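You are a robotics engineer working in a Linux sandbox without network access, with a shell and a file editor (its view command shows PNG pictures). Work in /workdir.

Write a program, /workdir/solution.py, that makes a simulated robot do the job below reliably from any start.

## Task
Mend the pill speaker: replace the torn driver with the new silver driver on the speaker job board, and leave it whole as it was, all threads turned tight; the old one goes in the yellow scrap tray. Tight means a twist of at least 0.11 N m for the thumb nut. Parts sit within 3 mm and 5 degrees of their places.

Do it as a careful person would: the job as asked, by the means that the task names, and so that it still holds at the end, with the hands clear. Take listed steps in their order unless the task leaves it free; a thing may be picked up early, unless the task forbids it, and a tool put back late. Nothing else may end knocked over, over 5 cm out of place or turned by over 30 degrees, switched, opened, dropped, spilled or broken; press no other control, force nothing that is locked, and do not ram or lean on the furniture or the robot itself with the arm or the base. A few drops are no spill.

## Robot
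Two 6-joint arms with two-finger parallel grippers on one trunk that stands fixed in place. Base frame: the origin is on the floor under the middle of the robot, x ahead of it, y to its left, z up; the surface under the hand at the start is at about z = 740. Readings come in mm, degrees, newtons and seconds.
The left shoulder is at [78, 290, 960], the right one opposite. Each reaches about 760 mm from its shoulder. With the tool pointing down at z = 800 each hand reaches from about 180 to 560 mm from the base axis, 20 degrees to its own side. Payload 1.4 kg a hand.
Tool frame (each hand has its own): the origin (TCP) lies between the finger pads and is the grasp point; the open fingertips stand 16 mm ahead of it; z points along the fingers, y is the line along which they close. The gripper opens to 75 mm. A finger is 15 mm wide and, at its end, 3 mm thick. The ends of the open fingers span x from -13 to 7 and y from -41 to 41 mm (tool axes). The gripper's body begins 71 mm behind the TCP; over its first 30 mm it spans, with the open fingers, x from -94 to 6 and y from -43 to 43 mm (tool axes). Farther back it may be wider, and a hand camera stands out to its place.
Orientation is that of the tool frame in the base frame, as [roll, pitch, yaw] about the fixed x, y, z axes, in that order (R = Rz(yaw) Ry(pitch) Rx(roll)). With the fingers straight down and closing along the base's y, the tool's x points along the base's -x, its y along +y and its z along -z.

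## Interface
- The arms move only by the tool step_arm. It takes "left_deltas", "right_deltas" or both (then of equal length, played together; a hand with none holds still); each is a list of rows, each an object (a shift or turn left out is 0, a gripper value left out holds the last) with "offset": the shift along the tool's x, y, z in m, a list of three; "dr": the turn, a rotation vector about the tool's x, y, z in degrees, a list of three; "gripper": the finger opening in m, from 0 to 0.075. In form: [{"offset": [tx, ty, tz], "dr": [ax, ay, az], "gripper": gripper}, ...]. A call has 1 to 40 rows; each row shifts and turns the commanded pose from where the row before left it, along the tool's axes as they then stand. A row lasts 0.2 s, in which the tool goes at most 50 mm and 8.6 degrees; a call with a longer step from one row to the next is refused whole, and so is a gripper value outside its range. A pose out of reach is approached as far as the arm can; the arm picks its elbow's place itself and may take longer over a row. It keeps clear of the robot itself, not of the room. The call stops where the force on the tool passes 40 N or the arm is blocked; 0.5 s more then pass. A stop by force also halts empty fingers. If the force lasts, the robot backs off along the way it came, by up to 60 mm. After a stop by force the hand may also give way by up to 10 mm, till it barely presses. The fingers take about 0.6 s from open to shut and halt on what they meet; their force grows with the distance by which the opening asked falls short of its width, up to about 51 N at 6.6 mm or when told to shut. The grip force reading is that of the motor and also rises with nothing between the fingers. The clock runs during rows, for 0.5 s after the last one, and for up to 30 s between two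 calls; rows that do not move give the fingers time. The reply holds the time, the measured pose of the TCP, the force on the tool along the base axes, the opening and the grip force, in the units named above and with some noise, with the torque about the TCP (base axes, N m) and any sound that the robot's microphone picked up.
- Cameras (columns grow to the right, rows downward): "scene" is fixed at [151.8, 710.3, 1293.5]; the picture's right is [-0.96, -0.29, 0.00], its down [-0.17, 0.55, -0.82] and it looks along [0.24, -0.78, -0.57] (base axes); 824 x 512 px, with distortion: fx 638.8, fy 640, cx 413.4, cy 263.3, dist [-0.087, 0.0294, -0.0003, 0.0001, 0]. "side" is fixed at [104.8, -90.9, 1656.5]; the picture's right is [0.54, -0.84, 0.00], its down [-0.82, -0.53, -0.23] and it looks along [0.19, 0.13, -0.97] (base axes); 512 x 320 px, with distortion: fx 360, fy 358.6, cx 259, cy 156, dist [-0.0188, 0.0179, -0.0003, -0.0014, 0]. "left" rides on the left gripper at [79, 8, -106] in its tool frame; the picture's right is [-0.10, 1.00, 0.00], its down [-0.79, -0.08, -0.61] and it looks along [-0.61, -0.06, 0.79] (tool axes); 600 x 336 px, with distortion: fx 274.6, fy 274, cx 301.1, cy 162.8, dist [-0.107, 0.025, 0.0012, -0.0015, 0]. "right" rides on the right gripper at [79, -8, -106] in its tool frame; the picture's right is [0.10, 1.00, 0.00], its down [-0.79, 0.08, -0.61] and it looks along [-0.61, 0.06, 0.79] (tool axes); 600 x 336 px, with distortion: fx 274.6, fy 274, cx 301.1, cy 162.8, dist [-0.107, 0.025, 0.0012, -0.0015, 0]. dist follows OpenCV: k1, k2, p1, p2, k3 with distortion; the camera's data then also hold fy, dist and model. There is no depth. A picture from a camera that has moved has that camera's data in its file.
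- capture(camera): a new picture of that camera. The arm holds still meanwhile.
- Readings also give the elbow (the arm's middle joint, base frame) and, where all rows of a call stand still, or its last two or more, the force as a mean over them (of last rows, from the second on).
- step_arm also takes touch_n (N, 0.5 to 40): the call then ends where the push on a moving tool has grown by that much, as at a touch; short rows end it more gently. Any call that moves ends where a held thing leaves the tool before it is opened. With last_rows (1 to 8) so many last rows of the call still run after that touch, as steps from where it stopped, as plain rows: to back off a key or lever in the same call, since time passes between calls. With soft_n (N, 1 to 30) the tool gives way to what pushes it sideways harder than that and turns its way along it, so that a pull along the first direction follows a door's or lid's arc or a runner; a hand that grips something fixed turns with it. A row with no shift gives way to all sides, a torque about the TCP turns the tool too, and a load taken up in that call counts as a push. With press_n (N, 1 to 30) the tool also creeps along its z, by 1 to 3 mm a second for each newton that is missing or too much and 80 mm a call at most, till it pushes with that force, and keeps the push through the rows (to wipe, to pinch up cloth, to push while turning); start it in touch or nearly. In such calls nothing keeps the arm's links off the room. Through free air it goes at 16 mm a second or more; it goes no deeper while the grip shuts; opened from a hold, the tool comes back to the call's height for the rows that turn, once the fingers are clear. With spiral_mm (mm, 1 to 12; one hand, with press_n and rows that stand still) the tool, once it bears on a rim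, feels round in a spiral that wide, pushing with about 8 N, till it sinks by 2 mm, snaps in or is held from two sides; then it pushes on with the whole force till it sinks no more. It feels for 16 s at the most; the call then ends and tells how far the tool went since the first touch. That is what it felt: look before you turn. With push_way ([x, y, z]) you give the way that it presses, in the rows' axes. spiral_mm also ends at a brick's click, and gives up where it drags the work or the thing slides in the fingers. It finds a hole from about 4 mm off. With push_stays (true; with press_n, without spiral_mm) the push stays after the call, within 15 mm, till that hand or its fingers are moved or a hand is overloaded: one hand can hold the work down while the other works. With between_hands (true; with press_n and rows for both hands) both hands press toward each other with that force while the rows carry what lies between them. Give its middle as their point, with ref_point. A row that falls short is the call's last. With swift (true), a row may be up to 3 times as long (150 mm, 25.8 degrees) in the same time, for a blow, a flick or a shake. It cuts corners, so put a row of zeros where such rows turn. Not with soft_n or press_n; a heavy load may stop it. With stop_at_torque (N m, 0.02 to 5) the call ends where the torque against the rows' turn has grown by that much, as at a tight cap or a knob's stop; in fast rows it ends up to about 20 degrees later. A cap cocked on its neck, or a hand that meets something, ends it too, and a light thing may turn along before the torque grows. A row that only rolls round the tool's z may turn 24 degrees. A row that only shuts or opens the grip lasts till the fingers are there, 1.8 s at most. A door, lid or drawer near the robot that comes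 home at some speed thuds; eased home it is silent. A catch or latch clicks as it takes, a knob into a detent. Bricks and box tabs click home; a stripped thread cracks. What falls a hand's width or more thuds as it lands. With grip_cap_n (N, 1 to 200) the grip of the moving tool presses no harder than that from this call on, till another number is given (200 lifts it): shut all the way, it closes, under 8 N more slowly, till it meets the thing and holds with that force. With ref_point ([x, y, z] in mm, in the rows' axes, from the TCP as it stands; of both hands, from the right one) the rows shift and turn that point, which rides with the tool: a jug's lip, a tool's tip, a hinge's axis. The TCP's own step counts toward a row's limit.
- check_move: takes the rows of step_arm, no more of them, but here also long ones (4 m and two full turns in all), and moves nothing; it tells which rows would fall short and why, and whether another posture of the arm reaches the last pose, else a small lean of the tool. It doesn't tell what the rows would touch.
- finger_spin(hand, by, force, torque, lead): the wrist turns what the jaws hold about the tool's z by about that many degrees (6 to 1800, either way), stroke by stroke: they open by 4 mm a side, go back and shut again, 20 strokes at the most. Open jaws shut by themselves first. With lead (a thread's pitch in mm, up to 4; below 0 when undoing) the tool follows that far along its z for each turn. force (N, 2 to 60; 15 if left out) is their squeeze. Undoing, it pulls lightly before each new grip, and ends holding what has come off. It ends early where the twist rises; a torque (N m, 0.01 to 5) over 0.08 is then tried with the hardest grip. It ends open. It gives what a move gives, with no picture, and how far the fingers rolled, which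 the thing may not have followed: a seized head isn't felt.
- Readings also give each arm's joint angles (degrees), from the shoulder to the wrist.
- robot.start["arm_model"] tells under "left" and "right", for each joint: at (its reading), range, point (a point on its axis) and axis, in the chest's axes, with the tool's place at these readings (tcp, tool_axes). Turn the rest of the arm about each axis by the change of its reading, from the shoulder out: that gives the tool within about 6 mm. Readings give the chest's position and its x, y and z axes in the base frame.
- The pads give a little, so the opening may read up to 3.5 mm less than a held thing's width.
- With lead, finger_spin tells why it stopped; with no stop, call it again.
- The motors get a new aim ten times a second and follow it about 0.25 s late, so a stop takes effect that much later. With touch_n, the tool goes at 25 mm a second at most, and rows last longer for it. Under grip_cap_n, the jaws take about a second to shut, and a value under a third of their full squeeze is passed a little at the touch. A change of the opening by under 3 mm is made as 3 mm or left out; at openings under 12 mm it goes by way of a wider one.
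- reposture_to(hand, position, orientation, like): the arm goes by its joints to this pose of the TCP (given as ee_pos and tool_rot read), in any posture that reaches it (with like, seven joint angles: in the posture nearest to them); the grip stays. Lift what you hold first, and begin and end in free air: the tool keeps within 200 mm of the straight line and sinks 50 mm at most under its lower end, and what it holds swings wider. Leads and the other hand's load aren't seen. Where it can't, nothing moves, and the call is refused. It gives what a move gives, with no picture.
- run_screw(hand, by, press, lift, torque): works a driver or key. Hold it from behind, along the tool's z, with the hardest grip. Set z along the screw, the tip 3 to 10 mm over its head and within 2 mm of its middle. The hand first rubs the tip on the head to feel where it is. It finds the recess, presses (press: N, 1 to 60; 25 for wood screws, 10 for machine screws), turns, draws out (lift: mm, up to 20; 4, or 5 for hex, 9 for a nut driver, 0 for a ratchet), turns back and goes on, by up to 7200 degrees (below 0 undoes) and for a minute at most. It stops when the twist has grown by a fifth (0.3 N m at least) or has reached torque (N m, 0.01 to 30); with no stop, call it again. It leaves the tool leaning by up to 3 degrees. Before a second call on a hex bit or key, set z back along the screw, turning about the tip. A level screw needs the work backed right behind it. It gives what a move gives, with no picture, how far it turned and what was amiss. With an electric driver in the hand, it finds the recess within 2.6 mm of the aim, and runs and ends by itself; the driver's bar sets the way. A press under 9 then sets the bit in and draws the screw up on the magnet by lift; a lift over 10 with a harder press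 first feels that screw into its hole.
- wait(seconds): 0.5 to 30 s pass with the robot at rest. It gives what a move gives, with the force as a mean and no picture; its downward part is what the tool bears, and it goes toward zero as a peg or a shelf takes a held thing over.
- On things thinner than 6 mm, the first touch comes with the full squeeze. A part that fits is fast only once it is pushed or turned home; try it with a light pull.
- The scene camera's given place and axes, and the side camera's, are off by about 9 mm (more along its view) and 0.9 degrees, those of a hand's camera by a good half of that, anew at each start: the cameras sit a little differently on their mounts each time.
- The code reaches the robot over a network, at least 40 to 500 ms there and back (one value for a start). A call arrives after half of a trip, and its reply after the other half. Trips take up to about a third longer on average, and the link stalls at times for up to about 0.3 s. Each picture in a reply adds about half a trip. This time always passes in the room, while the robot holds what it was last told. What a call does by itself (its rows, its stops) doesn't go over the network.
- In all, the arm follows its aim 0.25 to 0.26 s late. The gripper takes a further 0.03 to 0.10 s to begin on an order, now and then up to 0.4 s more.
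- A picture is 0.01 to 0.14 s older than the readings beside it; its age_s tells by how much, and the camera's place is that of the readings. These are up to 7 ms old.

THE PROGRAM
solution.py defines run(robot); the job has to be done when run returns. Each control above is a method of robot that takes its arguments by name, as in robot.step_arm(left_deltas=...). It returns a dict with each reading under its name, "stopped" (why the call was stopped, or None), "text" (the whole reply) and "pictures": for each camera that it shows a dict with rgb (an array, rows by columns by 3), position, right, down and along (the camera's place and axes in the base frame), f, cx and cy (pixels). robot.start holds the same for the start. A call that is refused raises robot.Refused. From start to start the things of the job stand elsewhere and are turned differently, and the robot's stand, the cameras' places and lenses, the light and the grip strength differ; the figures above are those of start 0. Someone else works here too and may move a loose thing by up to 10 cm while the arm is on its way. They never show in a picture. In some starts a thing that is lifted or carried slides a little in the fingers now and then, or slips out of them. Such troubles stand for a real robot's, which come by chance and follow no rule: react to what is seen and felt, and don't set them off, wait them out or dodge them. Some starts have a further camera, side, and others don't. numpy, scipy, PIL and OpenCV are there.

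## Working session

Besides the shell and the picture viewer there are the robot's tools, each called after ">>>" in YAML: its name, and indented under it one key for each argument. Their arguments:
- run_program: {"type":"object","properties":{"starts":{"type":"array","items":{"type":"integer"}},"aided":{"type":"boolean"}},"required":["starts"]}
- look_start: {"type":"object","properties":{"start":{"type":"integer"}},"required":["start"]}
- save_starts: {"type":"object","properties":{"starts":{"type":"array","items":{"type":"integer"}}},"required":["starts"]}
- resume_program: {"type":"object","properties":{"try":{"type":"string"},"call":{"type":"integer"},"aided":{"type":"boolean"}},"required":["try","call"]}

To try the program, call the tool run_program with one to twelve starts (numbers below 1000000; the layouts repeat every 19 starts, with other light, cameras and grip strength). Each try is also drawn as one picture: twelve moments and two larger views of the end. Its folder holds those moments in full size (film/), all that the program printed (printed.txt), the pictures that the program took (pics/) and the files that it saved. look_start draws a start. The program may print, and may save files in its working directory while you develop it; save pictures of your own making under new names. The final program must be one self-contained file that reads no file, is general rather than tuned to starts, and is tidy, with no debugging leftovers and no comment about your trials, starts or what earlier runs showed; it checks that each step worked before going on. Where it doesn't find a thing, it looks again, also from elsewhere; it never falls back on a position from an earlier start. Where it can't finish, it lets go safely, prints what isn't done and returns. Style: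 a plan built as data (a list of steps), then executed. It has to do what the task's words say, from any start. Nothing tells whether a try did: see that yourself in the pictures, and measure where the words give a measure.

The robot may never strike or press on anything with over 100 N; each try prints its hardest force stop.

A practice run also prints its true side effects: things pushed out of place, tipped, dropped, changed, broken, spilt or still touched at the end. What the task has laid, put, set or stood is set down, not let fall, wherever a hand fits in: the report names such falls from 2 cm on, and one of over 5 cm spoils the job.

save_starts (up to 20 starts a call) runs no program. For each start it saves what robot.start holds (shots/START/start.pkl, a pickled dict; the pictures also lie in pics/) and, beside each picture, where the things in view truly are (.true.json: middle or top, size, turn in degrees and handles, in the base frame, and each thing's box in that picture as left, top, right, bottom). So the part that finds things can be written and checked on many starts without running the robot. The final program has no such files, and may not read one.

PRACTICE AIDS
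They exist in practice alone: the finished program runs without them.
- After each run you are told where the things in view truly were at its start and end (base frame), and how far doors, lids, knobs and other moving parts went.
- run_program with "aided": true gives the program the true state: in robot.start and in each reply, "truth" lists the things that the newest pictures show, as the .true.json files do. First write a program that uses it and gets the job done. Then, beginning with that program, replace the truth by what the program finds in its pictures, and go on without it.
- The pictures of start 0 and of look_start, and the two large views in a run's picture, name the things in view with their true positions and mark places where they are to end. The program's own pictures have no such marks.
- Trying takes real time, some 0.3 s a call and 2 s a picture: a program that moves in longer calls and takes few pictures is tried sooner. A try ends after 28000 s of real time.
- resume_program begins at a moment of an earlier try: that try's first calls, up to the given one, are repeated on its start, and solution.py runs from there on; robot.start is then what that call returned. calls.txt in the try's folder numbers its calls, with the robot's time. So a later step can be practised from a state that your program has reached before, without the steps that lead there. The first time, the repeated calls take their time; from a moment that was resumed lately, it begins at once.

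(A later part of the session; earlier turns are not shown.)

```bash
cd /workdir && sed -n 120,180p src/dev.py && cat src/70_job.py && cat exp/e48.py
```

```text
_calibrate = Eyes.calibrate
def calibrate(self):
    r = _calibrate(self)
    if isinstance(self.robot, Proxy): log('      c%d cal %s n%d worst %.1f' % (self.robot.calls, self.sightings[-1][0][0], len(self.sightings), r), self.stands[-1])
    return r
Eyes.calibrate = calibrate
def finish(): dump(VIEWS, 'views.pkl'); dump(MOVES, 'moves.pkl'); dump(FITS, 'fits.pkl')
def mark(b, name):
    dump(b, name + '.pkl'); log('==== %s call %d t %.0f cpu %.0f' % (name, b.robot.calls, b.robot.time, _time.process_time()))
_init = Trouble.__init__
def trouble_init(self, *a):
    _init(self, *a)
    if LOGF: log('   TROUBLE', *a, ' @', '/'.join('%s:%d' % (f.name, f.lineno) for f in traceback.extract_stack()[-9:-1] if f.name not in ('attempt', 'run', 'traced', 'steps')))
Trouble.__init__ = trouble_init
def steps(job, first=0, last=99, tries=6):
    try:
        for index, (words, action, *names) in list(enumerate(PLAN))[first:last]:
            mark(job, 's%02d' % index); log('#', words)
            if not job.attempt(action, *[job.parts[n] for n in names], tries=tries):
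                print('FAILED at', index, words, 'call', job.robot.calls)
                return False
            finish()
        print('DONE call', job.robot.calls, 't', job.robot.time)
    except Exception:
        log(traceback.format_exc()); print(traceback.format_exc()[-400:])
    finally:
        mark(job, 'end'); finish()
def wake_any(robot, pattern, pkl):
    import glob, re
    found = []
    for f in glob.glob('/workdir/runs/%s/log.txt' % pattern):
        m = re.search(r'==== %s call (\d+) t (\d+)' % pkl, open(f).read())
        if m:
            run = f.split('/')[-2]; b = load('/workdir/runs/%s/%s.pkl' % (run, pkl), None)
            d = abs(float(m[2]) - robot.start.get('time', float(m[2])))
            for side, p in robot.start['pictures'].items():
                if side in ('left', 'right'):
                    a = getattr(b, side); d += norm((a.chain.forward(a.joints)[0] @ a.given_mount)[:3, 3] - p['position'])
            found.append((d, run, int(m[1])))
    d, run, call = min(found); print('woke', run, call, round(d, 1))
    return wake(robot, run, pkl, call)
def wake(robot, run, pkl, call):
    robot = Proxy(robot, call); b = load('/workdir/runs/%s/%s.pkl' % (run, pkl), robot)
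    b.__dict__.setdefault('horizon', 655)
    for a in b.arms: a.__dict__.setdefault('former_aim', a.aim)
    for k, q in make_parts().items(): b.parts[k].edges = q.edges; b.parts[k].slack = q.slack; b.parts[k].flat = q.flat; b.parts[k].__dict__.setdefault('sag', 0.0)
    if 'left_ee_pos' in robot.start:
        for a in b.arms: a.note(robot.start)
    return b
_push_both = Bench.push_both
def push_both(self, joints, forces):
    try: return _push_both(self, joints, forces)
    finally:
        if isinstance(self.robot, Proxy): log('      c%d push' % self.robot.calls, *['%s F%s at %s w%.1f' % (a.side[0], f, gap(a.base @ a.chain.forward(a.links(joints[a]))[0], a.pose), a.width) for a, f in forces.items()]); log('           ', *['%s R%s M%s q%s e%s' % (a.side[0], np.array(self.robot.last[a.side + '_contact_force']), np.array(self.robot.last[a.side + '_moment']), a.joints.round().astype(int), (a.aim - a.joints).round().astype(int)) for a in forces])
Bench.push_both = push_both
_stance = Hands.stance
def stance(self, holder, frame):
    r = _stance(self, holder, frame); log('      stance', r[0][0, 3], r[2]); return r
Hands.stance = stance


# ---------------------------------------------------------------- the job

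class Job(Hands):
    """The steps. Each goes on from whatever state it finds, so that it can be tried again."""

    def learn_cameras(self):
        for arm in self.arms:
            if arm.mount is arm.given_mount:
                self.learn_camera(arm)
                self.park(arm)

    def get_ready(self):
        """Have the speaker at a good place, and both arms calibrated."""
        if self.origin is None:
            self.origin = self.speaker.pose
        if self.place is None or effort(self.place, self.speaker.pose[None])[0] > 0.45:
            place = self.choose_place()
            if effort(place, self.speaker.pose[None])[0] > 0.05:
                self.carry_speaker(place)
            self.place = self.speaker.pose
        first, second = sorted(self.arms, key=lambda arm: not arm.learned)
        if not second.learned:
            self.place, self.horizon = None, self.horizon - 15      # should this fail, a nearer place is next
            self.learn_arms((first, VIEWPOINTS[:5]), (second, VIEWPOINTS), (first, VIEWPOINTS[4:]))
            self.place = self.speaker.pose
            self.survey()
        if self.reallot() < -10:
            self.place = None
            raise Trouble("there is no room for the parts")

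    def take_out(self, part):
        if part.seated or self.housed(part):
            self.get_ready()
            if part.seated and part is self.grille:
                arm = self.pull_grille()
            elif part.seated and part.round:
                arm = self.unscrew(part)
            else:
                arm = self.take_up(part)
            self.set_aside(arm)
        if self.housed(part):
            raise Trouble(f"the {part.name} is still on the housing")

    def in_tray(self, part):
        return not part.seated and (abs(placed(inv(self.tray.pose), part.pose[:3, 3])[:2]) < [34, 27]).all()

    def scrap(self, part):
        if not self.in_tray(part):
            if part.seated:
                self.get_ready()
            way = self.fetch(part)
            self.put(way.arm, way.pose, self.tray)
        if not self.in_tray(part):
            raise Trouble(f"the {part.name} isn't in the tray")

    def put_in(self, part):
        self.get_ready()
        if part.round:
            self.screw(part)
        else:
            if not (part.seated or self.sits(part)):
                self.fit(part)
            part.seated = True
            self.settle(part)
        if part is self.grille:
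            self.press_home()

    def put_back(self):
        """Stand the speaker where it was found, or as near to that as there is room."""
        places, _ = self.spots(self.speaker, self.blocks(self.speaker))
        places = np.vstack([self.origin[None], places[effort(self.origin, places) < 1.5]])
        free = self.room(placed_all(places, self.speaker.spine()[0]), self.blocks(self.speaker)) > 32
        costs = effort(self.origin, places) + 9 * ~(free & (self.carries(places)[1] > -10))
        if effort(self.origin, self.speaker.pose[None])[0] > costs.min() + 0.3:
            self.carry_speaker(places[costs.argmin()])

    def stand_clear(self):
        for arm in self.arms:
            self.park(arm)

    def free_hands(self):
        """Set down what the hands still hold, and take them off the work."""
        for arm in self.arms:
            part = arm.part
            arm.load[:] = 0
            arm.reset()
            if part is not None:
                arm.grip(0, part.force)
                if arm.width < part.across - 6:
                    part.pose, part.held, arm.part = self.where(part), None, None
                else:
                    arm.load[2] = part.weight
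            elif not arm.parked:
                arm.grip(min(75, arm.width + 14))
        for arm in self.arms:
            if arm.pose[2, 3] < GRILLE_TOP + 25:
                arm.rise(25 if arm.part else GRILLE_TOP + 30 - arm.pose[2, 3], free=False)
        for arm in self.arms:
            if arm.part is not None:
                self.set_aside(arm)

    def regroup(self):
        """After a trouble: free the hands, and see anew where everything is."""
        self.free_hands()
        if self.origin is not None:
            for part in reversed(self.loose()):
                if part is not self.tray and self.search(part) and part.seat is not None and part.edges and not part.round:
                    part.seated = self.sits(part)
            self.survey()

    def attempt(self, action, *arguments, tries=6):
        for count in range(tries):
            try:
                if count:
                    self.regroup()
                action(self, *arguments)
                return True
            except (Trouble, self.robot.Refused, ValueError, cv2.error) as trouble:
                print(f"    trouble: {trouble}")
        return False


PLAN = [
    ("find where the cameras sit on the hands", Job.learn_cameras),
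    ("find the speaker", Job.find_speaker),
    ("find the board, the tray and the new driver", Job.survey),
    ("bring the speaker within reach of both arms", Job.get_ready),
    ("pull the grille off", Job.take_out, "grille"),
    ("unscrew the first thumb nut", Job.take_out, "first nut"),
    ("unscrew the second thumb nut", Job.take_out, "second nut"),
    ("take the clamp plate out", Job.take_out, "plate"),
    ("take the gasket out", Job.take_out, "gasket"),
    ("see which driver is torn", Job.tell_drivers_apart),
    ("put the torn driver into the scrap tray", Job.scrap, "torn driver"),
    ("put the new driver in", Job.put_in, "new driver"),
    ("put the gasket back", Job.put_in, "gasket"),
    ("put the clamp plate back", Job.put_in, "plate"),
    ("screw the second thumb nut tight", Job.put_in, "second nut"),
    ("screw the first thumb nut tight", Job.put_in, "first nut"),
    ("see that the second thumb nut is still tight", Job.put_in, "second nut"),
    ("press the grille on", Job.put_in, "grille"),
    ("stand the speaker where it was", Job.put_back),
    ("take the hands clear", Job.stand_clear),
]


def run(robot):
    job = Job(robot)
    for index, (words, action, *names) in enumerate(PLAN):
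        print(words)
        if not job.attempt(action, *[job.parts[name] for name in names]):
            job.attempt(Job.free_hands, tries=1)
            job.attempt(Job.stand_clear, tries=1)
            print("not done: " + "; ".join(step[0] for step in PLAN[index:]))
            return
    print("the speaker is mended")
def run(robot):
    b = Job(Proxy(robot)); log(b.left.chain.low, b.left.chain.high)
    steps(b, 0, 5, tries=1)
```

```bash
cd /workdir && cat src/30_arm.py && sed -n 1,155p src/50_bench.py
```

```text
# ---------------------------------------------------------------- arms

FRICTION = np.array([0.22, 1.25, 0.78, 0.58, 0.65, 0.6])    # degrees a joint trails its aim, as a rule
DROOP = np.array([0, -0.22, -0.17, 0, 0, 0])                # degrees its aim leads it either way
STIFFNESS = np.radians([80, 80, 80, 10, 10, 10])            # N m per degree
POSTURE = np.array([0, 30, 75, 72, 90, 0.0])
STILL, UP = {"offset": [0, 0, 0]}, np.array([0, 0, 1.0])
WRIST = np.array([-44, 0, -190.0])                          # in the tool frame
PLAY = np.array([0.17, 0.04, 0.02, 0.03, 0.06, 0.03])       # degrees a link trails its motor


def tool_reading(reply, side):
    return pose_of(reply[side + "_ee_pos"],
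                   Rotation.from_euler("xyz", reply[side + "_tool_rot"], degrees=True).as_matrix())


def camera_reading(picture):
    axes = np.array([picture["right"], picture["down"], picture["along"]]).T
    return pose_of(picture["position"], Rotation.from_matrix(axes).as_matrix())


class Arm:
    """One arm: its readings, its calibration, and moves that allow for its soft joints."""

    def __init__(self, robot, side):
        start = robot.start
        self.robot, self.side, self.sign = robot, side, 1 if side == "left" else -1
        self.chain = Chain(start["arm_model"][side], pose_of(start["chest position"], np.array(start["chest axes"]).T))
        self.set_errors(np.zeros((3, 6)))
        self.mount = self.given_mount = inv(tool_reading(start, side)) @ camera_reading(start["pictures"][side])
        self.load, self.droop, self.friction = np.zeros(3), DROOP, FRICTION
        self.other = self.part = None
        self.unsure = self.learned = self.parked = False
        self.note(start)
        self.aim = self.former_aim = self.joints

    def note(self, reply):
        joints = np.array(reply[self.side + "_joint angles"])[Chain.USED]
        self.joints = self.chain.inverse(tool_reading(reply, self.side), joints)[0]
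        if reply.get("stopped"):
            self.aim, self.unsure = self.joints, True
        self.width = reply[self.side + "_width"]
        self.twist = reply[self.side + "_moment"][2]

    def call(self, control, **arguments):
        reply = control(**arguments)
        self.note(reply)
        self.other.note(reply)
        return reply

    # -- where the links truly are

    def set_errors(self, errors):
        """Rows, each in units of its likely size: the joints' offsets, their sag, the tool's shift and the base's tilt."""
        self.errors = errors
        middle = at(400, 0, 800)
        self.base = middle @ nudged(np.eye(4), errors[2] * [0, 0, 0, 0.7, 0.7, 0.7]) @ inv(middle)

    def leverage(self, joints):
        """Per joint: how much more the wrist's weight bears on it than usual, and its turn per mm of the tool."""
        pose, slope = self.chain.forward(joints)
        back = np.swapaxes(slope, -1, -2)
        lever = pose[..., None, :3, :3] @ np.array([-44, 0, -110.0])
        weight = np.degrees(back[..., 2]) + np.cross(back[..., 3:], lever)[..., 2]
        return weight / 100 + [0, 4, 2.6, 0, 0, 0], np.linalg.solve(back @ slope + 1e-4 * np.eye(6), back[..., :3])

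    def links(self, joints, leverage=None):
        """The links' true angles at some readings. The shift fades as the arm stretches."""
        strain, turns = self.leverage(joints) if leverage is None else leverage
        shift = turns @ (self.errors[2, :3] * 20)
        shift /= np.maximum(1, norm(shift, axis=-1, keepdims=True) / 12)
        return joints + self.errors[0] * [0.6, 0.7, 0.7, 3, 1.5, 3] + self.errors[1] * strain * 0.3 + shift

    def trail(self):
        return PLAY * np.clip((self.aim - self.joints) / 0.3, -1, 1)

    @property
    def pose(self):
        return self.base @ self.chain.forward(self.links(self.joints) - self.trail())[0]

    def solve(self, poses, start=None):
        """Joint readings at which the tool truly stands at the poses, and the degrees left to the limits."""
        if start is None:
            start = np.broadcast_to(POSTURE, poses.shape[:-2] + (6,)).copy()
            bearing = self.bearing(poses @ np.r_[WRIST, 1])
            start[..., 0] = bearing * self.chain.axes[0, 2]
            start[..., 5] = wrapped(bearing - heading_of(poses)) * self.chain.axes[0, 2]
        links, miss = self.chain.inverse(inv(self.base) @ poses, start)
        joints = links
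        for _ in range(2 if len(poses) > 200 else 5):
            joints = joints + links - self.links(joints)
        room = np.minimum(joints - self.chain.low, self.chain.high - joints)
        room[..., 2] = np.minimum(joints, links)[..., 2] - 17      # the elbow is to stay bent
        return joints, np.where(miss < 0.5, room.min(-1), -90)

    # -- moving

    def balance(self, joints, force):
        """The aim at which the tool, at these joints, gives a force (N), and how far friction lets the aim be off it."""
        strain = self.leverage(joints)[0] * [0, 1, 0, 0, 0, 0]
        bend = np.degrees(np.divide(force, 1000) @ self.chain.forward(joints)[1][..., :3, :]) / STIFFNESS
        return joints + self.droop + 0.09 * strain + bend, np.maximum(0.1, self.friction - 0.37 * strain)

    def rows(self, aims, grip=None, swift=False):
        """Rows for step_arm that take the aim through these joint values."""
        rows, poses = [], self.chain.forward(np.vstack([self.aim, aims]))[0]
        for before, after in zip(poses, poses[1:]):
            whole = gap(before, after)
            parts = int(max(norm(whole[:3]) / 48, norm(whole[3:]) / 8.3) / (3 if swift else 1)) + 1
            for part in range(parts):
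                axes = nudged(before, whole * part / parts)[:3, :3]
                rows.append({"offset": (whole[:3] @ axes / parts / 1000).tolist(),
                             "dr": (whole[3:] @ axes / parts).tolist()})
        if grip is not None:
            rows[0]["gripper"] = grip / 1000
        self.former_aim, self.aim, self.parked = self.aim, aims[-1], False
        return rows

    def lead(self, poses):
        """Aims that take the tool through the poses, ahead of its friction and its load."""
        joints, room = self.solve(np.array(poses))
        if room[0] < -60:
            joints[0], room[0] = self.joints, 0
        met = np.nonzero(room > -60)[0]
        joints = np.array([np.interp(np.arange(len(poses)), met, column[met]) for column in joints.T]).T
        astray = (self.base @ self.chain.forward(self.links(joints))[0] - poses)[:, :3, 3]
        if room[-1] < -5 or astray[:, 2].min() < -15 or norm(astray, axis=1).max() > 80:
            raise Trouble(f"the {self.side} arm can't reach {poses[-1][:3, 3].round()}")
        middle, friction = self.balance(self.joints, np.zeros(3))
        way, ways, reached = np.clip((self.aim - middle) / friction, -1, 1), [], joints[0]
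        for target in joints[1:]:
            moves = abs(target - reached) > 0.04
            way, reached = np.where(moves, np.sign(target - reached), way), np.where(moves, target, reached)
            ways.append(way)
        self.way = np.where(abs(joints[-1] - joints[max(-3, -len(joints))]) > 0.4, way, 0)
        middle, friction = self.balance(joints, self.load)
        return np.clip(middle + np.array(ways[:1] + ways) * (friction + PLAY), self.chain.low + 0.5, self.chain.high - 0.5)

    def bearing(self, point):
        way = np.asarray(point)[..., :2] - self.chain.points[0, :2]
        return np.degrees(np.arctan2(way[..., 1], way[..., 0]))

    def line(self, start, end, speed):
        """Poses after start up to end, so many mm apart, turning the way that the wrist can."""
        first, last = (self.bearing(pose[:3, 3]) + wrapped(heading_of(pose) - self.bearing(pose[:3, 3]))
                       for pose in (start, end))
        rest = gap(start, nudged(end, np.r_[0, 0, 0, 0, 0, first - last]))
        count = int(max(norm(rest[:3]) / speed, (norm(rest[3:]) + abs(last - first)) / min(7, speed / 3))) + 1
        return [nudged(nudged(start, rest * share), np.r_[0, 0, 0, 0, 0, (last - first) * share])
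                for share in np.arange(1, count + 1) / count]

    def path(self, goals, speed):
        poses = [self.pose]
        for goal in goals:
            poses += self.line(poses[-1], goal, speed)
        return self.lead(poses)

    def send(self, rows, rest=1, again=True, **options):
        """Play rows; returns whether a torque ended them. If the arm balks at the first, it is led up to them anew."""
        rows = rows + [STILL] * rest
        for first in range(0, len(rows), 40):
            reply = self.call(self.robot.step_arm, **{self.side + "_deltas": rows[first:first + 40]}, **options)
            if again and not first and "(row 1: the arm can't take" in reply["text"] and not reply["stopped"]:
                start, end = self.former_aim, self.aim
                self.reset()
                lead_in, self.aim = self.rows(np.array([(self.aim + start) / 2, start])), end
                return self.send(lead_in + rows, 0, again=False, **options)
            if reply["stopped"]:
                if "stop_at_torque" in options and "torque" in reply["stopped"]:
                    return True
                raise Trouble(f"the {self.side} arm {reply['stopped'].split(';')[0]}")
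        if abs(self.aim - self.joints)[[0, 5]].max() > 12:
            self.aim, self.unsure = self.joints, True
            raise Trouble(f"the {self.side} arm fell short of its rows")
        return False

    def reset(self):
        """Tell the arm to stand where it is, so that its aim is known again."""
        pose, joints = self.chain.forward(self.joints)[0], self.joints
        try:
            self.call(self.robot.reposture_to, hand=self.side, position=pose[:3, 3].tolist(),
                      orientation=Rotation.from_matrix(pose[:3, :3]).as_euler("xyz", degrees=True).tolist(),
                      like=np.insert(joints, 2, 0).tolist())
            self.aim, self.unsure = joints, False
        except self.robot.Refused:
            self.send(self.pushing(joints, self.load), again=False)

    def move(self, *goals, speed=35, grip=None, rest=1, free=True):
        """Go through the goals; in free air, learn from the end how far the joints trail."""
        self.send(self.rows(self.path(goals, speed), grip), rest)
        if free and rest and self.followed(goals[-1]):
            middle, friction = self.balance(self.joints, self.load)
            surprise = 0.1 * np.clip(self.aim - middle - self.way * friction, -0.5, 0.5)
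            self.droop, self.friction = self.droop + surprise * abs(self.way), self.friction + surprise * self.way

    def followed(self, goal, again=True):
        """Whether the joints are near their aim. If not, and the goal is close, it is tried once more."""
        middle, friction = self.balance(self.joints, self.load)
        if (abs(self.aim - middle) - friction).max() < 2:
            return True
        self.reset()
        if norm(gap(goal, self.pose)[:3]) > (25 if again else 8):
            raise Blocked(f"the {self.side} arm is held back")
        if again:
            self.send(self.rows(self.path([goal], 8)))
            self.followed(goal, again=False)
        return False

    def approach(self, goal, tolerance, drop):
        """Come onto a pose with every joint running as it will for a drop from there, and trim till the pose is met."""
        target, below = self.solve(np.array([goal, raised(goal, -drop)]))[0]
        way = np.where(below - target < -0.2, -1, 1)
        run = way * np.maximum(abs(below - target) * 12 / drop, [0.6, 0.6, 0.6, 1, 1, 1])
        middle, friction = self.balance(target, self.load)
        ahead, trim = way * (friction + PLAY), 0
        for attempt in range(6):
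            back = middle - run - ahead
            self.send(self.rows(np.array([(self.aim + back) / 2, back, back]
                                         + [middle + ahead + trim - run * share for share in (0.75, 0.5, 0.25, 0)])))
            if not self.followed(goal):
                continue
            miss = gap(goal, self.pose)
            if max(norm(miss[:2]), abs(miss[2]) / 3, 1.5 * norm(miss[3:])) < tolerance * (1 + attempt / 8):
                break
            trim = np.clip(trim + (1 if attempt == 0 else 0.6) * (target - self.joints + self.trail()), -1, 1)

    def onward(self, drop, speed=3):
        """Go on straight down, keeping each joint's lead."""
        start = self.pose
        joints = self.solve(np.array([start] + self.line(start, raised(start, -drop), speed)))[0]
        self.send(self.rows(self.aim + joints[1:] - joints[0]))

    def drawn_in(self, poses):
        """The poses, each moved as far toward the shoulder as the arm's reach calls for."""
        inward = self.chain.points[0, :2] - poses[:, :2, 3]
        shifts = np.multiply.outer([0, 6, 12, 20, 32, 48, 70], inward / norm(inward, axis=1, keepdims=True))
        options = at(shifts[..., 0], shifts[..., 1]) @ poses
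        return options[(self.solve(options)[1] > 0).argmax(0), np.arange(len(poses))]

    def rise(self, height, speed=8, **options):
        self.move(*self.drawn_in(raised(self.pose, [height])), speed=speed, **options)

    def pushing(self, joints, force):
        """Rows that make the tool, held at these joints, push with a force."""
        return self.rows(self.aim + np.outer([0.25, 0.5, 0.75, 1], self.balance(joints, force)[0] - self.aim))

    def grip(self, width, force=200):
        self.former_aim = self.aim
        self.send([{"gripper": width / 1000}], rest=0, grip_cap_n=force)

    # -- looking

    def look(self):
        """A picture of the hand's camera, with the gripper masked out."""
        picture = self.robot.capture(camera=self.side)["pictures"][self.side]
        self.joints = self.chain.inverse(camera_reading(picture) @ inv(self.given_mount), self.joints)[0]
        tool = self.pose
        view = View(picture, tool @ self.mount)
        view.tool, view.joints, view.trail, view.arm = tool, self.joints, self.trail(), self.side
        outline = np.vstack([FINGER, [[5, 0, -50], [5, 30, -62], [-55, 25, -62]]]) + [0, self.width / 2, 0]
        for side in (1, -1):
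            view.hide(placed(tool, outline[:7] * [1, side, 1]))
            view.hide(placed(tool, outline[[0, 1, 6, 7, 8, 9, 10]] * [1, side, 1]))
        view.free[258:, 100:500] = 0
        return view


# ---------------------------------------------------------------- the bench, and moving over it

SHELF_X = 182                       # the robot's own base plate stands out over the bench this far
BODY = [(at(), (SHELF_X + 10, 600), 868), (at(78, 290), (60, 60), 1100), (at(78, -290), (60, 60), 1100)]
HOME = (270, 320, 960)
EASY = 20                           # so many mm or joint degrees to spare are enough


def placed_all(poses, points):
    return points @ np.swapaxes(poses[..., :3, :3], -1, -2) + poses[..., None, :3, 3]


def hand_points(opening):
    """The corners of the fingers, the gripper's body, its camera and the wrist, in the tool frame."""
    finger = np.array([[6, 3, 16], [-6, 3, 16], [5, 8, -12], [-25, 7, -6], [-49, 12, -32], [5, 22, -47]])
    side = np.vstack([finger + [0, opening / 2, 0], [[-94, 43, -71], [6, 55, -71], [100, 22, -95], [-44, 40, -190]]])
    return np.vstack([side, side * [1, -1, 1], [[0, 0, 16], [-49, 0, -32]]])


def beside(points, block):
    """How far points are from a block (pose, half length and width, top) as seen from above, and how far over it."""
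    pose, half, top = block
    spots = (points[..., :2] - pose[:2, 3]) @ pose[:2, :2]
    nearest = spots.clip(np.negative(half), half)
    return norm(spots - nearest, axis=-1), points[..., 2] - top - nearest @ pose[2, :2]


def blocks_of(part, pose):
    """The blocks that a part takes up at a pose."""
    half, height = np.array(part.size[:2]) / 2, part.size[2]
    if tilt_of(pose) > 45 and not part.long:
        return [(at(*placed(pose, [0, 0, height / 2])), half, placed(pose, part.hull())[:, 2].max())]
    layers = [(half, 5), ((15, 6), height)] if part.name == "plate" else [(half, height)]
    return [(pose, size, pose[2, 3] + top) for size, top in layers]


class Bench:
    """The two arms, and what is known of the things before them."""

    def __init__(self, robot):
        self.robot = robot
        self.left, self.right = self.arms = Arm(robot, "left"), Arm(robot, "right")
        self.left.other, self.right.other = self.right, self.left
        self.parts, self.clutter, self.surroundings = make_parts(), [], []
        self.speaker, self.grille, self.tray = (self.parts[name] for name in ("speaker", "grille", "tray"))
        self.board = self.worker = self.holder = self.place = self.origin = None
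        self.sightings, self.stands, self.barred = [], [], []

    def where(self, part):
        if part.held is not None:
            return next(arm for arm in self.arms if arm.part is part).pose @ part.held
        return self.where(self.speaker) @ part.seat if part.seated else part.pose

    def loose(self):
        return [part for part in self.parts.values() if not part.seated and part.held is None and part.pose is not None]

    def housed(self, part):
        """Whether a part is in or on the housing."""
        spot = placed(inv(self.speaker.pose), self.where(part)[:3, 3])
        return part is not self.speaker and abs(spot[0]) < 115 and abs(spot[1]) < 29

    def blocks(self, *skip, kept=False, unseen=True):
        """What stands on the board; with kept, also the spots kept for parts; with unseen, what may stand round it."""
        things = [(part, part.pose) for part in self.loose() if not (self.speaker in skip and self.housed(part))]
        if kept:
            things += [(part, part.spot) for part in self.parts.values() if part.spot is not None]
        return BODY + self.clutter + self.surroundings * unseen + [
            block for part, pose in things if part not in skip for block in blocks_of(part, pose)]

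    @staticmethod
    def room(points, blocks):
        """The least clearance of each set of points; being above a block counts threefold."""
        gaps = (beside(points, block) for block in blocks)
        return np.min([np.maximum(aside, 3 * above).min(-1) for aside, above in gaps], 0)

    def reach(self, arm, tools, blocks, opening=75, hover=0):
        """What a hand has to spare at each tool pose: in its joints, round it, and for its camera's sight."""
        other = (at(HOME[0], -arm.sign * HOME[1]), (110, 80), 2000)
        ease = np.minimum(EASY, 2 * (placed_all(tools, arm.given_mount[None, :3, 3])[:, 0, 0] - SHELF_X + 12))
        ease = np.minimum(ease, arm.sign * placed_all(tools, WRIST[None])[:, 0, 1] + HOME[1] - 165)
        ease[abs(wrapped(heading_of(tools) - arm.bearing(tools[:, :3, 3]))) > 125] = -90
        ease[(hand_points(opening) @ tools[:, 2, :3].T).min(0) + tools[:, 2, 3] < BOARD - 3] = -90
        for pose in (pose for side, pose in self.barred if side == arm.side):
            near = norm(tools[:, :2, 3] - pose[:2, 3], axis=1) + abs(wrapped(heading_of(tools) - heading_of(pose))) < 45
            ease[near] = np.minimum(ease[near], 1)
        for measure in (lambda poses: self.room(placed_all(poses, hand_points(opening)), blocks + [other]),
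                        lambda poses: arm.solve(poses)[1], lambda poses: arm.solve(raised(poses, hover))[1] + 6):
            good = ease >= 0
            if good.any():
                ease[good] = np.minimum(ease[good], measure(tools[good]))
        return np.where(ease > 0, ease, -90)

    def travel(self, arm, goal, grip=None):
        """Take a hand to a pose, with the other one out of the way."""
        if arm.other.part is None:
            self.park(arm.other)
        self.cross(arm, goal, grip)

    def cleared(self, arm, poses):
        """The poses, raised till the hand and its load are over all that is near; a load stays as low as it can."""
        part, body = arm.part, hand_points(75)
        if part is not None:
            length, width, _ = part.size
            under = [[x, y, -part.sag] for x in np.linspace(-length / 2, length / 2, 7) for y in (-width / 2, width / 2)]
            body = np.vstack([body, placed(part.held, under)])
        for _ in range(2):
            points = placed_all(poses, body)
            heights = points[..., 2] - BOARD - (-4 if part is self.speaker else 18)
            for aside, above in (beside(points, block) for block in self.blocks()):
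                heights = np.where(aside < 20, np.minimum(heights, above), heights)
            lifts = ((30 if part is None else 12) - heights).max(1).clip(0)
            poses = arm.drawn_in(raised(poses, ndi.maximum_filter1d(lifts, 3)))
        return poses

    def cross(self, arm, goal, grip=None):
        """Go to a pose over all that is in the way."""
        if arm.unsure:
            arm.reset()
        part = arm.part
        speed = 45 if part is None else 20
        poses = self.cleared(arm, np.array([arm.pose] + arm.line(arm.pose, goal, speed)))
        try:
            arm.move(*poses, *arm.drawn_in(goal[None]), speed=speed * 1.2, grip=grip, free=part is not self.speaker)
        except Blocked:
            self.barred.append((arm.side, goal))
            raise

    def park(self, arm):
        if not arm.parked:
            self.cross(arm, hand_at(HOME[0], arm.sign * HOME[1], HOME[2]))
            arm.parked = True

    @staticmethod
    def pushes(joints, forces):
        """The arguments of step_arm for both hands to push with forces, at joints; both are given by arm."""
        rows = {arm.side + "_deltas": arm.pushing(joints[arm], force) for arm, force in forces.items()}
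        length = max(map(len, rows.values())) + 2
        return {name: part + [STILL] * (length - len(part)) for name, part in rows.items()}

    def push_both(self, joints, forces):
        """Push with both hands at once; returns what was heard."""
        reply = self.left.call(self.robot.step_arm, **self.pushes(joints, forces))
        heard = reply["text"].partition("heard: ")[2].partition("\n")[0]
        if reply["stopped"] and "pop" not in heard:
            raise Trouble(f"the arms {reply['stopped'].split(';')[0]}")
        return heard

    def keep_clear(self, joints, forces):
        """Whether the arms' aims would keep clear of each other in such a push."""
        aims = self.left.aim, self.right.aim
        text = self.robot.check_move(**self.pushes(joints, forces))["text"]
        self.left.aim, self.right.aim = aims
        return "other arm" not in text
```

```bash
cd /workdir && cat src/40_parts.py
```

```text
# ---------------------------------------------------------------- the parts
# A part's frame has its origin in the middle of its underside, and x along its length.

GRILLE_TOP = BOARD + 60
STUD_X, DRIVER_X, STUD_TOP = 92.8, 47.8, 54.7
DARK, PALE = np.ones(3) / 3, -np.ones(3) / 3
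BRASS, BLUE, GREEN = np.array([-0.6, -0.2, 0.8]), np.array([1, 0, -1.0]), np.array([1, -1, 0.0])

HOLES, STUDS = (DRIVER_X, -DRIVER_X), (STUD_X, -STUD_X)

NUT_EDGES = [Edge(np.vstack([disc(10.2, 0), disc(10.2, 10)]), BRASS)]
DRIVER_EDGES = [Edge(np.vstack([disc(19, 23), disc(18.3, 24.3), disc(16.7, 25)]), DARK), Edge(slab(46, 46, 4.5, 23))] + [
    Edge(disc(1.7, 23, x, y), DARK) for x in (-18, 18) for y in (-18, 18)]
TOPPLED = nudged(at(), np.array([-11, 0, 11.7, 0, 64, 0]))      # a driver that lies on its magnet and its flange
TOPPLED_EDGES = [Edge(np.vstack([disc(13, 0), disc(13, 15)]), DARK), Edge(np.vstack([slab(46, 46, 4.5, z) for z in (20, 23)]))]
GASKET_EDGES = [Edge(np.vstack([slab(212, 50, 25, 0), slab(212, 50, 25, 5)]), BLUE)] + [
    Edge(disc(19.8, z, x), -BLUE, side) for x in HOLES for z, side in ((0, -1), (5, 1))]
PLATE_EDGES = [Edge(slab(212, 50, 25, 4)), Edge(slab(212, 50, 25, 0), None, 1), Edge(slab(30, 12, 0.5, 13))] + [
    Edge(disc(19.8, z, x), None, side) for x in HOLES for z, side in ((0, -1), (4, 0))] + [Edge(disc(3, 4, x)) for x in STUDS]
UNDER_PLATE_EDGES = [Edge(slab(212, 50, 25, 35.7), BLUE, 1)] + [Edge(disc(19.8, 35.7, x), -BLUE, -1) for x in HOLES]
TRAY_EDGES = [Edge(np.vstack([slab(100, 85, 8, 0), slab(100, 85, 8, 20)]), BRASS)]
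HOUSING_EDGES = [Edge(slab(34, 38.5, 0.5, 27.3), GREEN), Edge(slab(230, 58, 29, 22), DARK)]


def stud_edges(low, colour):
    return [Edge(np.vstack([disc(2.5, low, x), disc(2.5, STUD_TOP - 1.2, x), disc(1.4, STUD_TOP, x)]), colour)
            for x in STUDS]


class Part:
    """A thing of the job: its shape, how it is gripped, and where it is now."""

    def __init__(self, name, size, edges=None, across=0, tips=0, headings=(), back=0, force=30, weight=0.0,
                 seat=None, entry=0, slack=0):
        self.name, self.size, self.edges, self.weight = name, size, edges, weight
        self.across, self.force = across, force     # the width that the fingers grip, and how hard
        self.tips, self.headings, self.back = tips, headings, back      # where the fingertips go, and which ways round
        self.seat, self.entry = seat, entry         # its place in the housing, and the height at which it is free of it
        self.slack = slack                          # it has gone in if it is no higher than this over its place
        self.seated, self.seen = seat is not None, name == "speaker"     # seen: from close by
        self.pose = self.held = self.spot = None    # when loose; in the tool frame when held; the spot kept for it
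        self.sag = 0.0                              # when held, an end may hang so much lower than is known
        self.long, self.round, self.flat = size[0] > 2 * size[1], size[0] < 30, size[0] > 10 * size[2]
        self.swing = 0 if self.round else 45 if size[0] == size[1] else 90     # a wider turn shows nothing new
        self.opening, self.hover = min(75, across + 22), max(40, size[2] - tips + 18)

    def grasp(self, heading, lean=0, along=0):
        return at(along, yaw=heading) @ hand_at(-self.back, 0, self.tips + 4 + min(3, abs(lean) / 12), 0, lean) @ at(z=-12)

    def handles(self):
        """All that it can be gripped by at need: the heading, the place along it, and the width there."""
        if self.round:
            return [(heading, 0, self.across) for heading in range(0, 360, 24)]
        places = (0, 35, -35, 70, -70) if self.headings == (0, 180) else (0,)
        bridge = [(90, 0, 55), (270, 0, 55)] if self.name == "gasket" else []
        return [(heading, along, self.across) for heading in self.headings for along in places] + bridge

    def hull(self):
        length, width, height = self.size
        radius = width / 2 if self.long or self.round else 4
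        return np.vstack([slab(length, width, radius, 0), slab(length, width, radius, height)])

    def spine(self):
        """Points and a radius, whose circles cover the ground that the part takes."""
        length, width, _ = self.size
        along = np.linspace(-1, 1, 7) * (length - width) / 2 if self.long else [0]
        return np.outer(along, [1, 0, 0]), width / 2 if self.long or self.round else 0.65 * width


class Nut(Part):
    """A thumb nut, and what is learned while it is turned."""

    def __init__(self, name, x):
        super().__init__(name, (20.4, 20.4, 10), NUT_EDGES, 20, 0, (0, 90, 180, 270), seat=at(x, 0, 45), entry=10,
                         slack=1.3)
        self.rise = 0.0     # how far up its stud it is
        self.begin(at())

    def begin(self, pose):
        """Keep where the nut is to stay, and start anew on how far a stroke drags it and how a back swing lands."""
        self.home, self.walk, self.landing = pose[:2, 3], np.zeros(2), np.array([0, 0, 2.0])


def make_parts():
    along, across, square = (0, 180), (90, 270), (0, 90, 180, 270)
    driver = dict(size=(46, 46, 25), edges=DRIVER_EDGES, across=46, tips=16, headings=square, weight=0.5,
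                  entry=15, slack=7)
    parts = [
        Part("speaker", (230, 58, 60), None, 58, 3, along, force=60, weight=6),
        Part("grille", (230, 58, 38), None, 58, 12, along, back=20, force=60, weight=1, seat=at(z=22), entry=24,
             slack=12),
        Nut("first nut", STUD_X),
        Nut("second nut", -STUD_X),
        Part("plate", (212, 50, 13), PLATE_EDGES, 30, 5, across, weight=0.5, seat=at(z=40.7), entry=14, slack=2.5),
        Part("gasket", (212, 50, 5), GASKET_EDGES, 50, -0.5, along, seat=at(z=35.7), entry=19, slack=4.5),
        Part("good driver", seat=at(-DRIVER_X, 0, 13.6), **driver),
        Part("torn driver", seat=at(DRIVER_X, 0, 13.6), **driver),
        Part("new driver", **driver),
        Part("tray", (100, 85, 20), TRAY_EDGES)]
    return {part.name: part for part in parts}
```

```bash
cd /workdir && ls runs | tail -22 && cat runs/107*/pull.txt; echo; cat runs/106*/pull.txt; echo; cat runs/103*/pull.txt; cat tools/t77.py; python tools/t77.py '102*' | head -30; grep -n "def hand_at" -A8 src/10_geom.py; grep -n "^FINGER" -A3 src/*.py
```

```text
098_start97
099_start95
100_start90
101_start100
101_start101
101_start102
101_start103
101_start104
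101_start105
101_start106
101_start107
101_start108
101_start109
101_start98
101_start99
102_start109
102_start89
103_start109
104_start109
105_start109
106_start109
107_start109

 (60, 0.04, 8) c172 w57.8 51.2 11:2.4 14:3.1 17:3.9 20:4.8 23:5.5 [[771.0, 811.0], [749.0, 805.0]] 
 (60, 0.28, -4) c179 w57.8 50.8 11:3.0 14:3.7 17:4.3 20:4.9 23:5.8 [[771.0, 811.0], [749.0, 805.0]] 
 (22, 0.28, 8) c188 w58.0 19.9 11:2.9 14:3.6 17:4.4 20:5.0 23:5.8 [[771.0, 810.0], [749.0, 804.0]] 
 (11, 0.28, 8) c197 w58.0 10.4 11:3.0 14:3.6 17:4.2 20:5.0 23:6.0 [[771.0, 810.0], [749.0, 805.0]] 
['heard: pop']
17:3.3snap 20:3.8 23:4.7 26:5.4 29:6.5 32:7.1 

 (0, 30, 60) c163 [-44.   -0.3  16.3] lean 30.0 w57.8 8:1.6 11:2.2 14:2.8 17:6.1pop [([774.0, 813.0], 0), ([749.0, 804.0], 0)] snap 25
 (5, 30, 60) c179 [-43.6   0.5  22.9] lean 30.0 w57.8 8:1.5 11:2.1 14:2.9 17:3.3 20:3.9 23:6.9pop [([771.0, 814.0], 1), ([749.0, 804.0], 0)] 
 (-3, 30, 60) c197 [-44.1   2.5  16.1] lean 29.9 w57.8 8:1.6 11:2.5 14:9.1 17:10.4 20:18.1 23:26.7 26:37.9 [([771.0, 864.0], 14), ([749.0, 804.0], 0)] 
 (0, 23, 60) c212 [-45.3   3.4  18. ] lean 22.8 w57.8 8:2.5 11:3.5 14:4.9 import glob,re,sys
rows=[]
for f in sorted(sum([glob.glob('/workdir/runs/%s/log.txt'%p) for p in sys.argv[1:]],[])):
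    L=open(f).read().split('\n'); out=[]; h=''
    for i,l in enumerate(L):
        if l.strip().startswith('stance'): out.append('S'+l.split('stance')[1].replace('.0 ','/').strip())
        if 'heard' in l: h=l.split('heard: ')[1].split("'")[0][:12]
        m=re.search(r'push (\w) F\[(.*?)\] at \[(.*?)\] w(\S+) (\w) F\[(.*?)\] at \[(.*?)\]',l)
        if m:
            fz=float(m[6].split()[-1]); z=float(m[7].split()[2])
            out.append('%d:%.0f%s'%(fz,z+15*(fz==3),h.upper())); h=''
        if 'TROUBLE' in l and 'pull_grille' in l: out.append('T:'+l.split('TROUBLE')[1].split('@')[0].strip()[:28])
    if out: print(f.split('/')[3].replace('start',''),' '.join(out))
102_109 S-47/0.4 8:2 11:2 14:3POP 3:2
102_89 S-38/0.04 8:1 11:2 14:2 17:6POP 3:12
46:def hand_at(x=0.0, y=0.0, z=0.0, heading=0.0, lean=0.0):
47-    """Tool pointing down, its camera looking toward heading, its fingers leaning that way."""
48-    tilt = Rotation.from_euler("y", 180 - lean, degrees=True).as_matrix()
49-    return at(x, y, z, heading) @ pose_of(0, tilt)
50-
51-
52-def yaw_of(pose):
53-    return np.degrees(np.arctan2(pose[..., 1, 0], pose[..., 0, 0]))
54-
src/20_view.py:71:FINGER = np.array([[5.29, 22.25, -47.34], [5.23, 7.45, -11.82], [5.10, 2.95, 14.15], [6.18, 0, 15.29],
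src/20_view.py-72-                   [-6.07, 0.08, 15.97], [-19.03, 0, 0.66], [-34.77, 1.12, -16.34], [-49.14, 2.08, -32.34]])
src/20_view.py:73:FINGER_SPOTS = [np.linspace(*span) for span in ((.05, .9, 10), (.1, .88, 8), (.5, .5, 1), (.25, .8, 4),
src/20_view.py-74-                                                (.2, .9, 4), (.1, .9, 4), (.1, .9, 4))]
src/20_view.py-75-
src/20_view.py-76-
```

```bash
cd /workdir && ls runs/101_start109 | head; head -c 600 runs/101_start109/calls.txt; grep -n -i -E "pop|snap" runs/101_start109/calls.txt | head; cat runs/101_start109/printed.txt | head -30; cat exp/e49.py; cat runs/104*/pull.txt runs/105*/pull.txt; python tools/t77.py '081*' '09[0-7]*' | cut -c1-200 | head -50
```

```text
calls.txt
film
film.png
pics
printed.txt
solution.py
1 3.4 s step_arm
2 3.6 s capture
3 5.7 s step_arm
4 5.9 s capture
5 7.6 s step_arm
6 7.8 s capture
7 9.9 s step_arm
8 10.1 s capture
9 13.8 s step_arm
10 17.3 s step_arm
11 17.4 s capture
12 19.6 s step_arm
13 19.7 s capture
14 21.5 s step_arm
15 21.6 s capture
16 23.8 s step_arm
17 23.9 s capture
18 27.5 s step_arm
19 29.2 s step_arm
20 29.3 s capture
21 31.5 s step_arm
22 31.7 s capture
23 34.0 s step_arm
24 34.2 s capture
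25 36.3 s step_arm
26 36.5 s capture
27 40.2 s step_arm
28 40.4 s capture
29 43.4 s step_arm
30 43.6 s capture
31 45.5 s step_arm
32 45.6 s capture
33 49.0 s step_arm
34 4find where the cameras sit on the hands
find the speaker
find the board, the tray and the new driver
bring the speaker within reach of both arms
pull the grille off
    trouble: the grille doesn't come off
    trouble: the arms stopped in row 6 (right hand): the arm was blocked
    trouble: the grille doesn't come off
    trouble: the grille doesn't come off
    trouble: the arms stopped in row 6 (right hand): the arm was blocked
    trouble: the grille doesn't come off
not done: pull the grille off; unscrew the first thumb nut; unscrew the second thumb nut; take the clamp plate out; take the gasket out; see which driver is torn; put the torn driver into the scrap tray; put the new driver in; put the gasket back; put the clamp plate back; screw the second thumb nut tight; screw the first thumb nut tight; see that the second thumb nut is still tight; press the grille on; stand the speaker where it was; take the hands clear
def run(robot):
    b = self = wake(robot, '102_start109', 's04', 137)
    for a in b.arms: a.parked = False; a.reset()
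    b.speaker.pose = at(383, 126, BOARD, yaw_of(b.speaker.pose))
    out = open('pull.txt', 'w')
    try:
        grille, (_, holder, _) = self.grille, self.pull(); puller = holder.other
        self.visit(self.worker, self.speaker); frame = levelled(self.pull()[2], BOARD); self.park(self.worker)
        hold, pull, share = self.stance(holder, frame)
        for arm, over, pose in ((holder, HOLD_OUT @ hold, frame @ hold), (puller, PULL_OUT @ pull, frame @ pull)):
            self.cross(arm, frame @ over, grip=75); arm.approach(frame @ raised(over, -8), 2, 30); arm.move(pose, speed=10, free=False)
        outward = share * frame[:3, 0]
        for k, (dz, lean, force) in enumerate([(0, 30, 60), (5, 30, 60), (-3, 30, 60), (0, 23, 60), (0, 30, 15)]):
            if k:
                holder.grip(75); goal = frame @ hand_at(hold[0, 3], 0, 18 + dz, 0, lean)
                holder.move(raised(goal, 10), speed=6, free=False); holder.move(goal, speed=4, free=False)
            holder.grip(0, force)
            if not k: puller.grip(0, 60)
            rel = inv(frame) @ holder.pose
            print('\n', (dz, lean, force), 'c%d' % b.robot.calls, rel[:3, 3], 'lean %.1f' % (180 - tilt_of(rel)), 'w%.1f' % holder.width, end=' ', file=out)
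            holder.look()
            joints, start = {arm: arm.joints for arm in self.arms}, puller.pose
            for p in range(8, 27, 3):
                heard = self.push_both(joints, {holder: -min(p + 8, 33) * UP - p * outward, puller: p * (UP + outward)})
                print('%d:%.1f%s' % (p, puller.pose[2, 3] - start[2, 3], heard), end=' ', file=out, flush=True)
                if 'pop' in heard: break
            holder.look(); b.robot.capture(camera='scene')
            print([(t['foot_top_z'], t['tilt']) for t in (tru(b.robot, 'grille'), tru(b.robot, 'housing')) if t], end=' ', file=out)
            popped = 'pop' in heard
            for p in (0, 10, 18, 25) if popped else ():
                heard = self.push_both(joints, {holder: -3 * UP, puller: -p * UP})
                if 'snap' in heard: print('snap', p, end='', file=out); break
            self.push_both(joints, {holder: 0 * UP, puller: 0 * UP})
    except Trouble as t: print(t)
    finally: out.flush(); finish()

 None c161 [-45.1   2.1  16.5] lean 30.0 hd -0.1 roll 0.0 w57.8 [50.   1.1 51.5] lean 54.9 hd 179.6 roll 0.1 w57.2 8:1.4 11:2.1 14:2.5 17:3.2 20:5.7pop [([385.0, 129.0, 793.0], [773.0, 813.0], 0), ([385.0, 128.0, 776.0], [749.0, 804.0], 0)] 
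 same c172 [-45.1   2.3  17.4] lean 30.0 hd -0.2 roll -0.1 w57.8 [50.6  1.6 53.1] lean 54.8 hd 179.5 roll 0.1 w57.2 [[771.0, 811.0], [749.0, 805.0]] 8:1.4 11:1.7 14:2.3 17:3.1 20:3.6 23:4.6 26:5.0 [[771.0, 811.0], [749.0, 805.0]] 
 puller c184 [-47.1   2.1  17. ] lean 29.5 hd -0.2 roll -0.2 w57.8 [50.8  1.6 53.1] lean 54.8 hd 179.4 roll 0.2 w57.2 [[771.0, 809.0], [749.0, 804.0]] 8:1.4 11:2.1 14:2.7 17:3.2 20:4.2 23:4.7 26:5.6 [[771.0, 810.0], [749.0, 804.0]] 
 holder c196 [-47.    2.3  17. ] lean 29.6 hd -0.2 roll -0.0 w57.8 [51.1  2.5 53.1] lean 54.8 hd 179.4 roll 0.1 w57.2 [[771.0, 809.0], [749.0, 804.0]] 8:1.4 11:2.2 14:2.5 17:3.1 20:3.8 23:4.6 26:5.4 [[771.0, 810.0], [749.0, 804.0]] 081_57 S-47/0.04 8:2 11:2 14:3 17:4 20:42POP 3:12
081_58 S-41/0.16 8:3 11:4 14:4POP 3:5
081_59 S-38/0.04 8:2 11:2 14:2POP 3:2SNAP 17:3 20:4 23:4 26:4 29:5 32:35POP 3:12
081_60 S-41/0.28 8:3 11:4 14:5 17:7POP 3:7
081_62 S-38/0.04 8:1 11:2 14:2 17:2 20:3 23:3 26:4 29:33POP 3:13
081_63 S-41/0.04 8:3 11:4 14:5POP 3:6
081_65 S-41/0.16 8:1 11:1 14:2POP 3:12
081_66 S-47/0.16 8:2 11:3 14:3 17:4 20:4 23:43POP 3:12
081_67 S-38/0.04 8:1 11:2 14:2POP 3:2
081_69 S-38/0.04 8:2 11:2 14:2 17:3 20:5POP 3:7
081_70 S-41/0.28 8:2 11:2 14:3 17:3 20:4 23:5 26:5 29:6POP 3:35
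081_73 S-38/0.04 8:3 11:4 14:5POP 3:5
096_86 S-38/0.04 8:2 11:2 14:3POP 3:2
096_87 S-38/0.16 8:2 11:3 14:4 17:4 20:5 23:36POP 3:12
096_88 S-38/0.04 8:1 11:2 14:2 17:3 20:5POP 3:6
096_89 S-44/0.28 8:1 11:1 14:2 17:2POP 3:6SNAP 20:5 23:5 26:5 29:6 32:15POP 3:17
096_90 S-47/0.04 8:2 11:3 14:4 17:6POP 3:7
096_91 S-38/0.04 8:1 11:1 14:2POP 3:1SNAP 17:4POP 3:4
096_92 S-38/0.16 8:3 11:3 14:4 17:5 20:6 23:36POP 3:14
096_93 S-38/0.16 8:0 11:0 14:1 17:1POP 3:3SNAP 20:4POP 3:18
096_94 S-38/0.04 8:1 11:1 14:2 17:2 20:6POP 3:15
096_95 S-47/0.04 8:2 11:2 14:3 17:4 20:5 23:43POP 3:10
096_96 S-38/0.28 8:2 11:3 14:4POP 3:5
096_97 S-38/0.04 8:2 11:2 14:2 17:2POP 3:2SNAP 20:5POP 3:5
```

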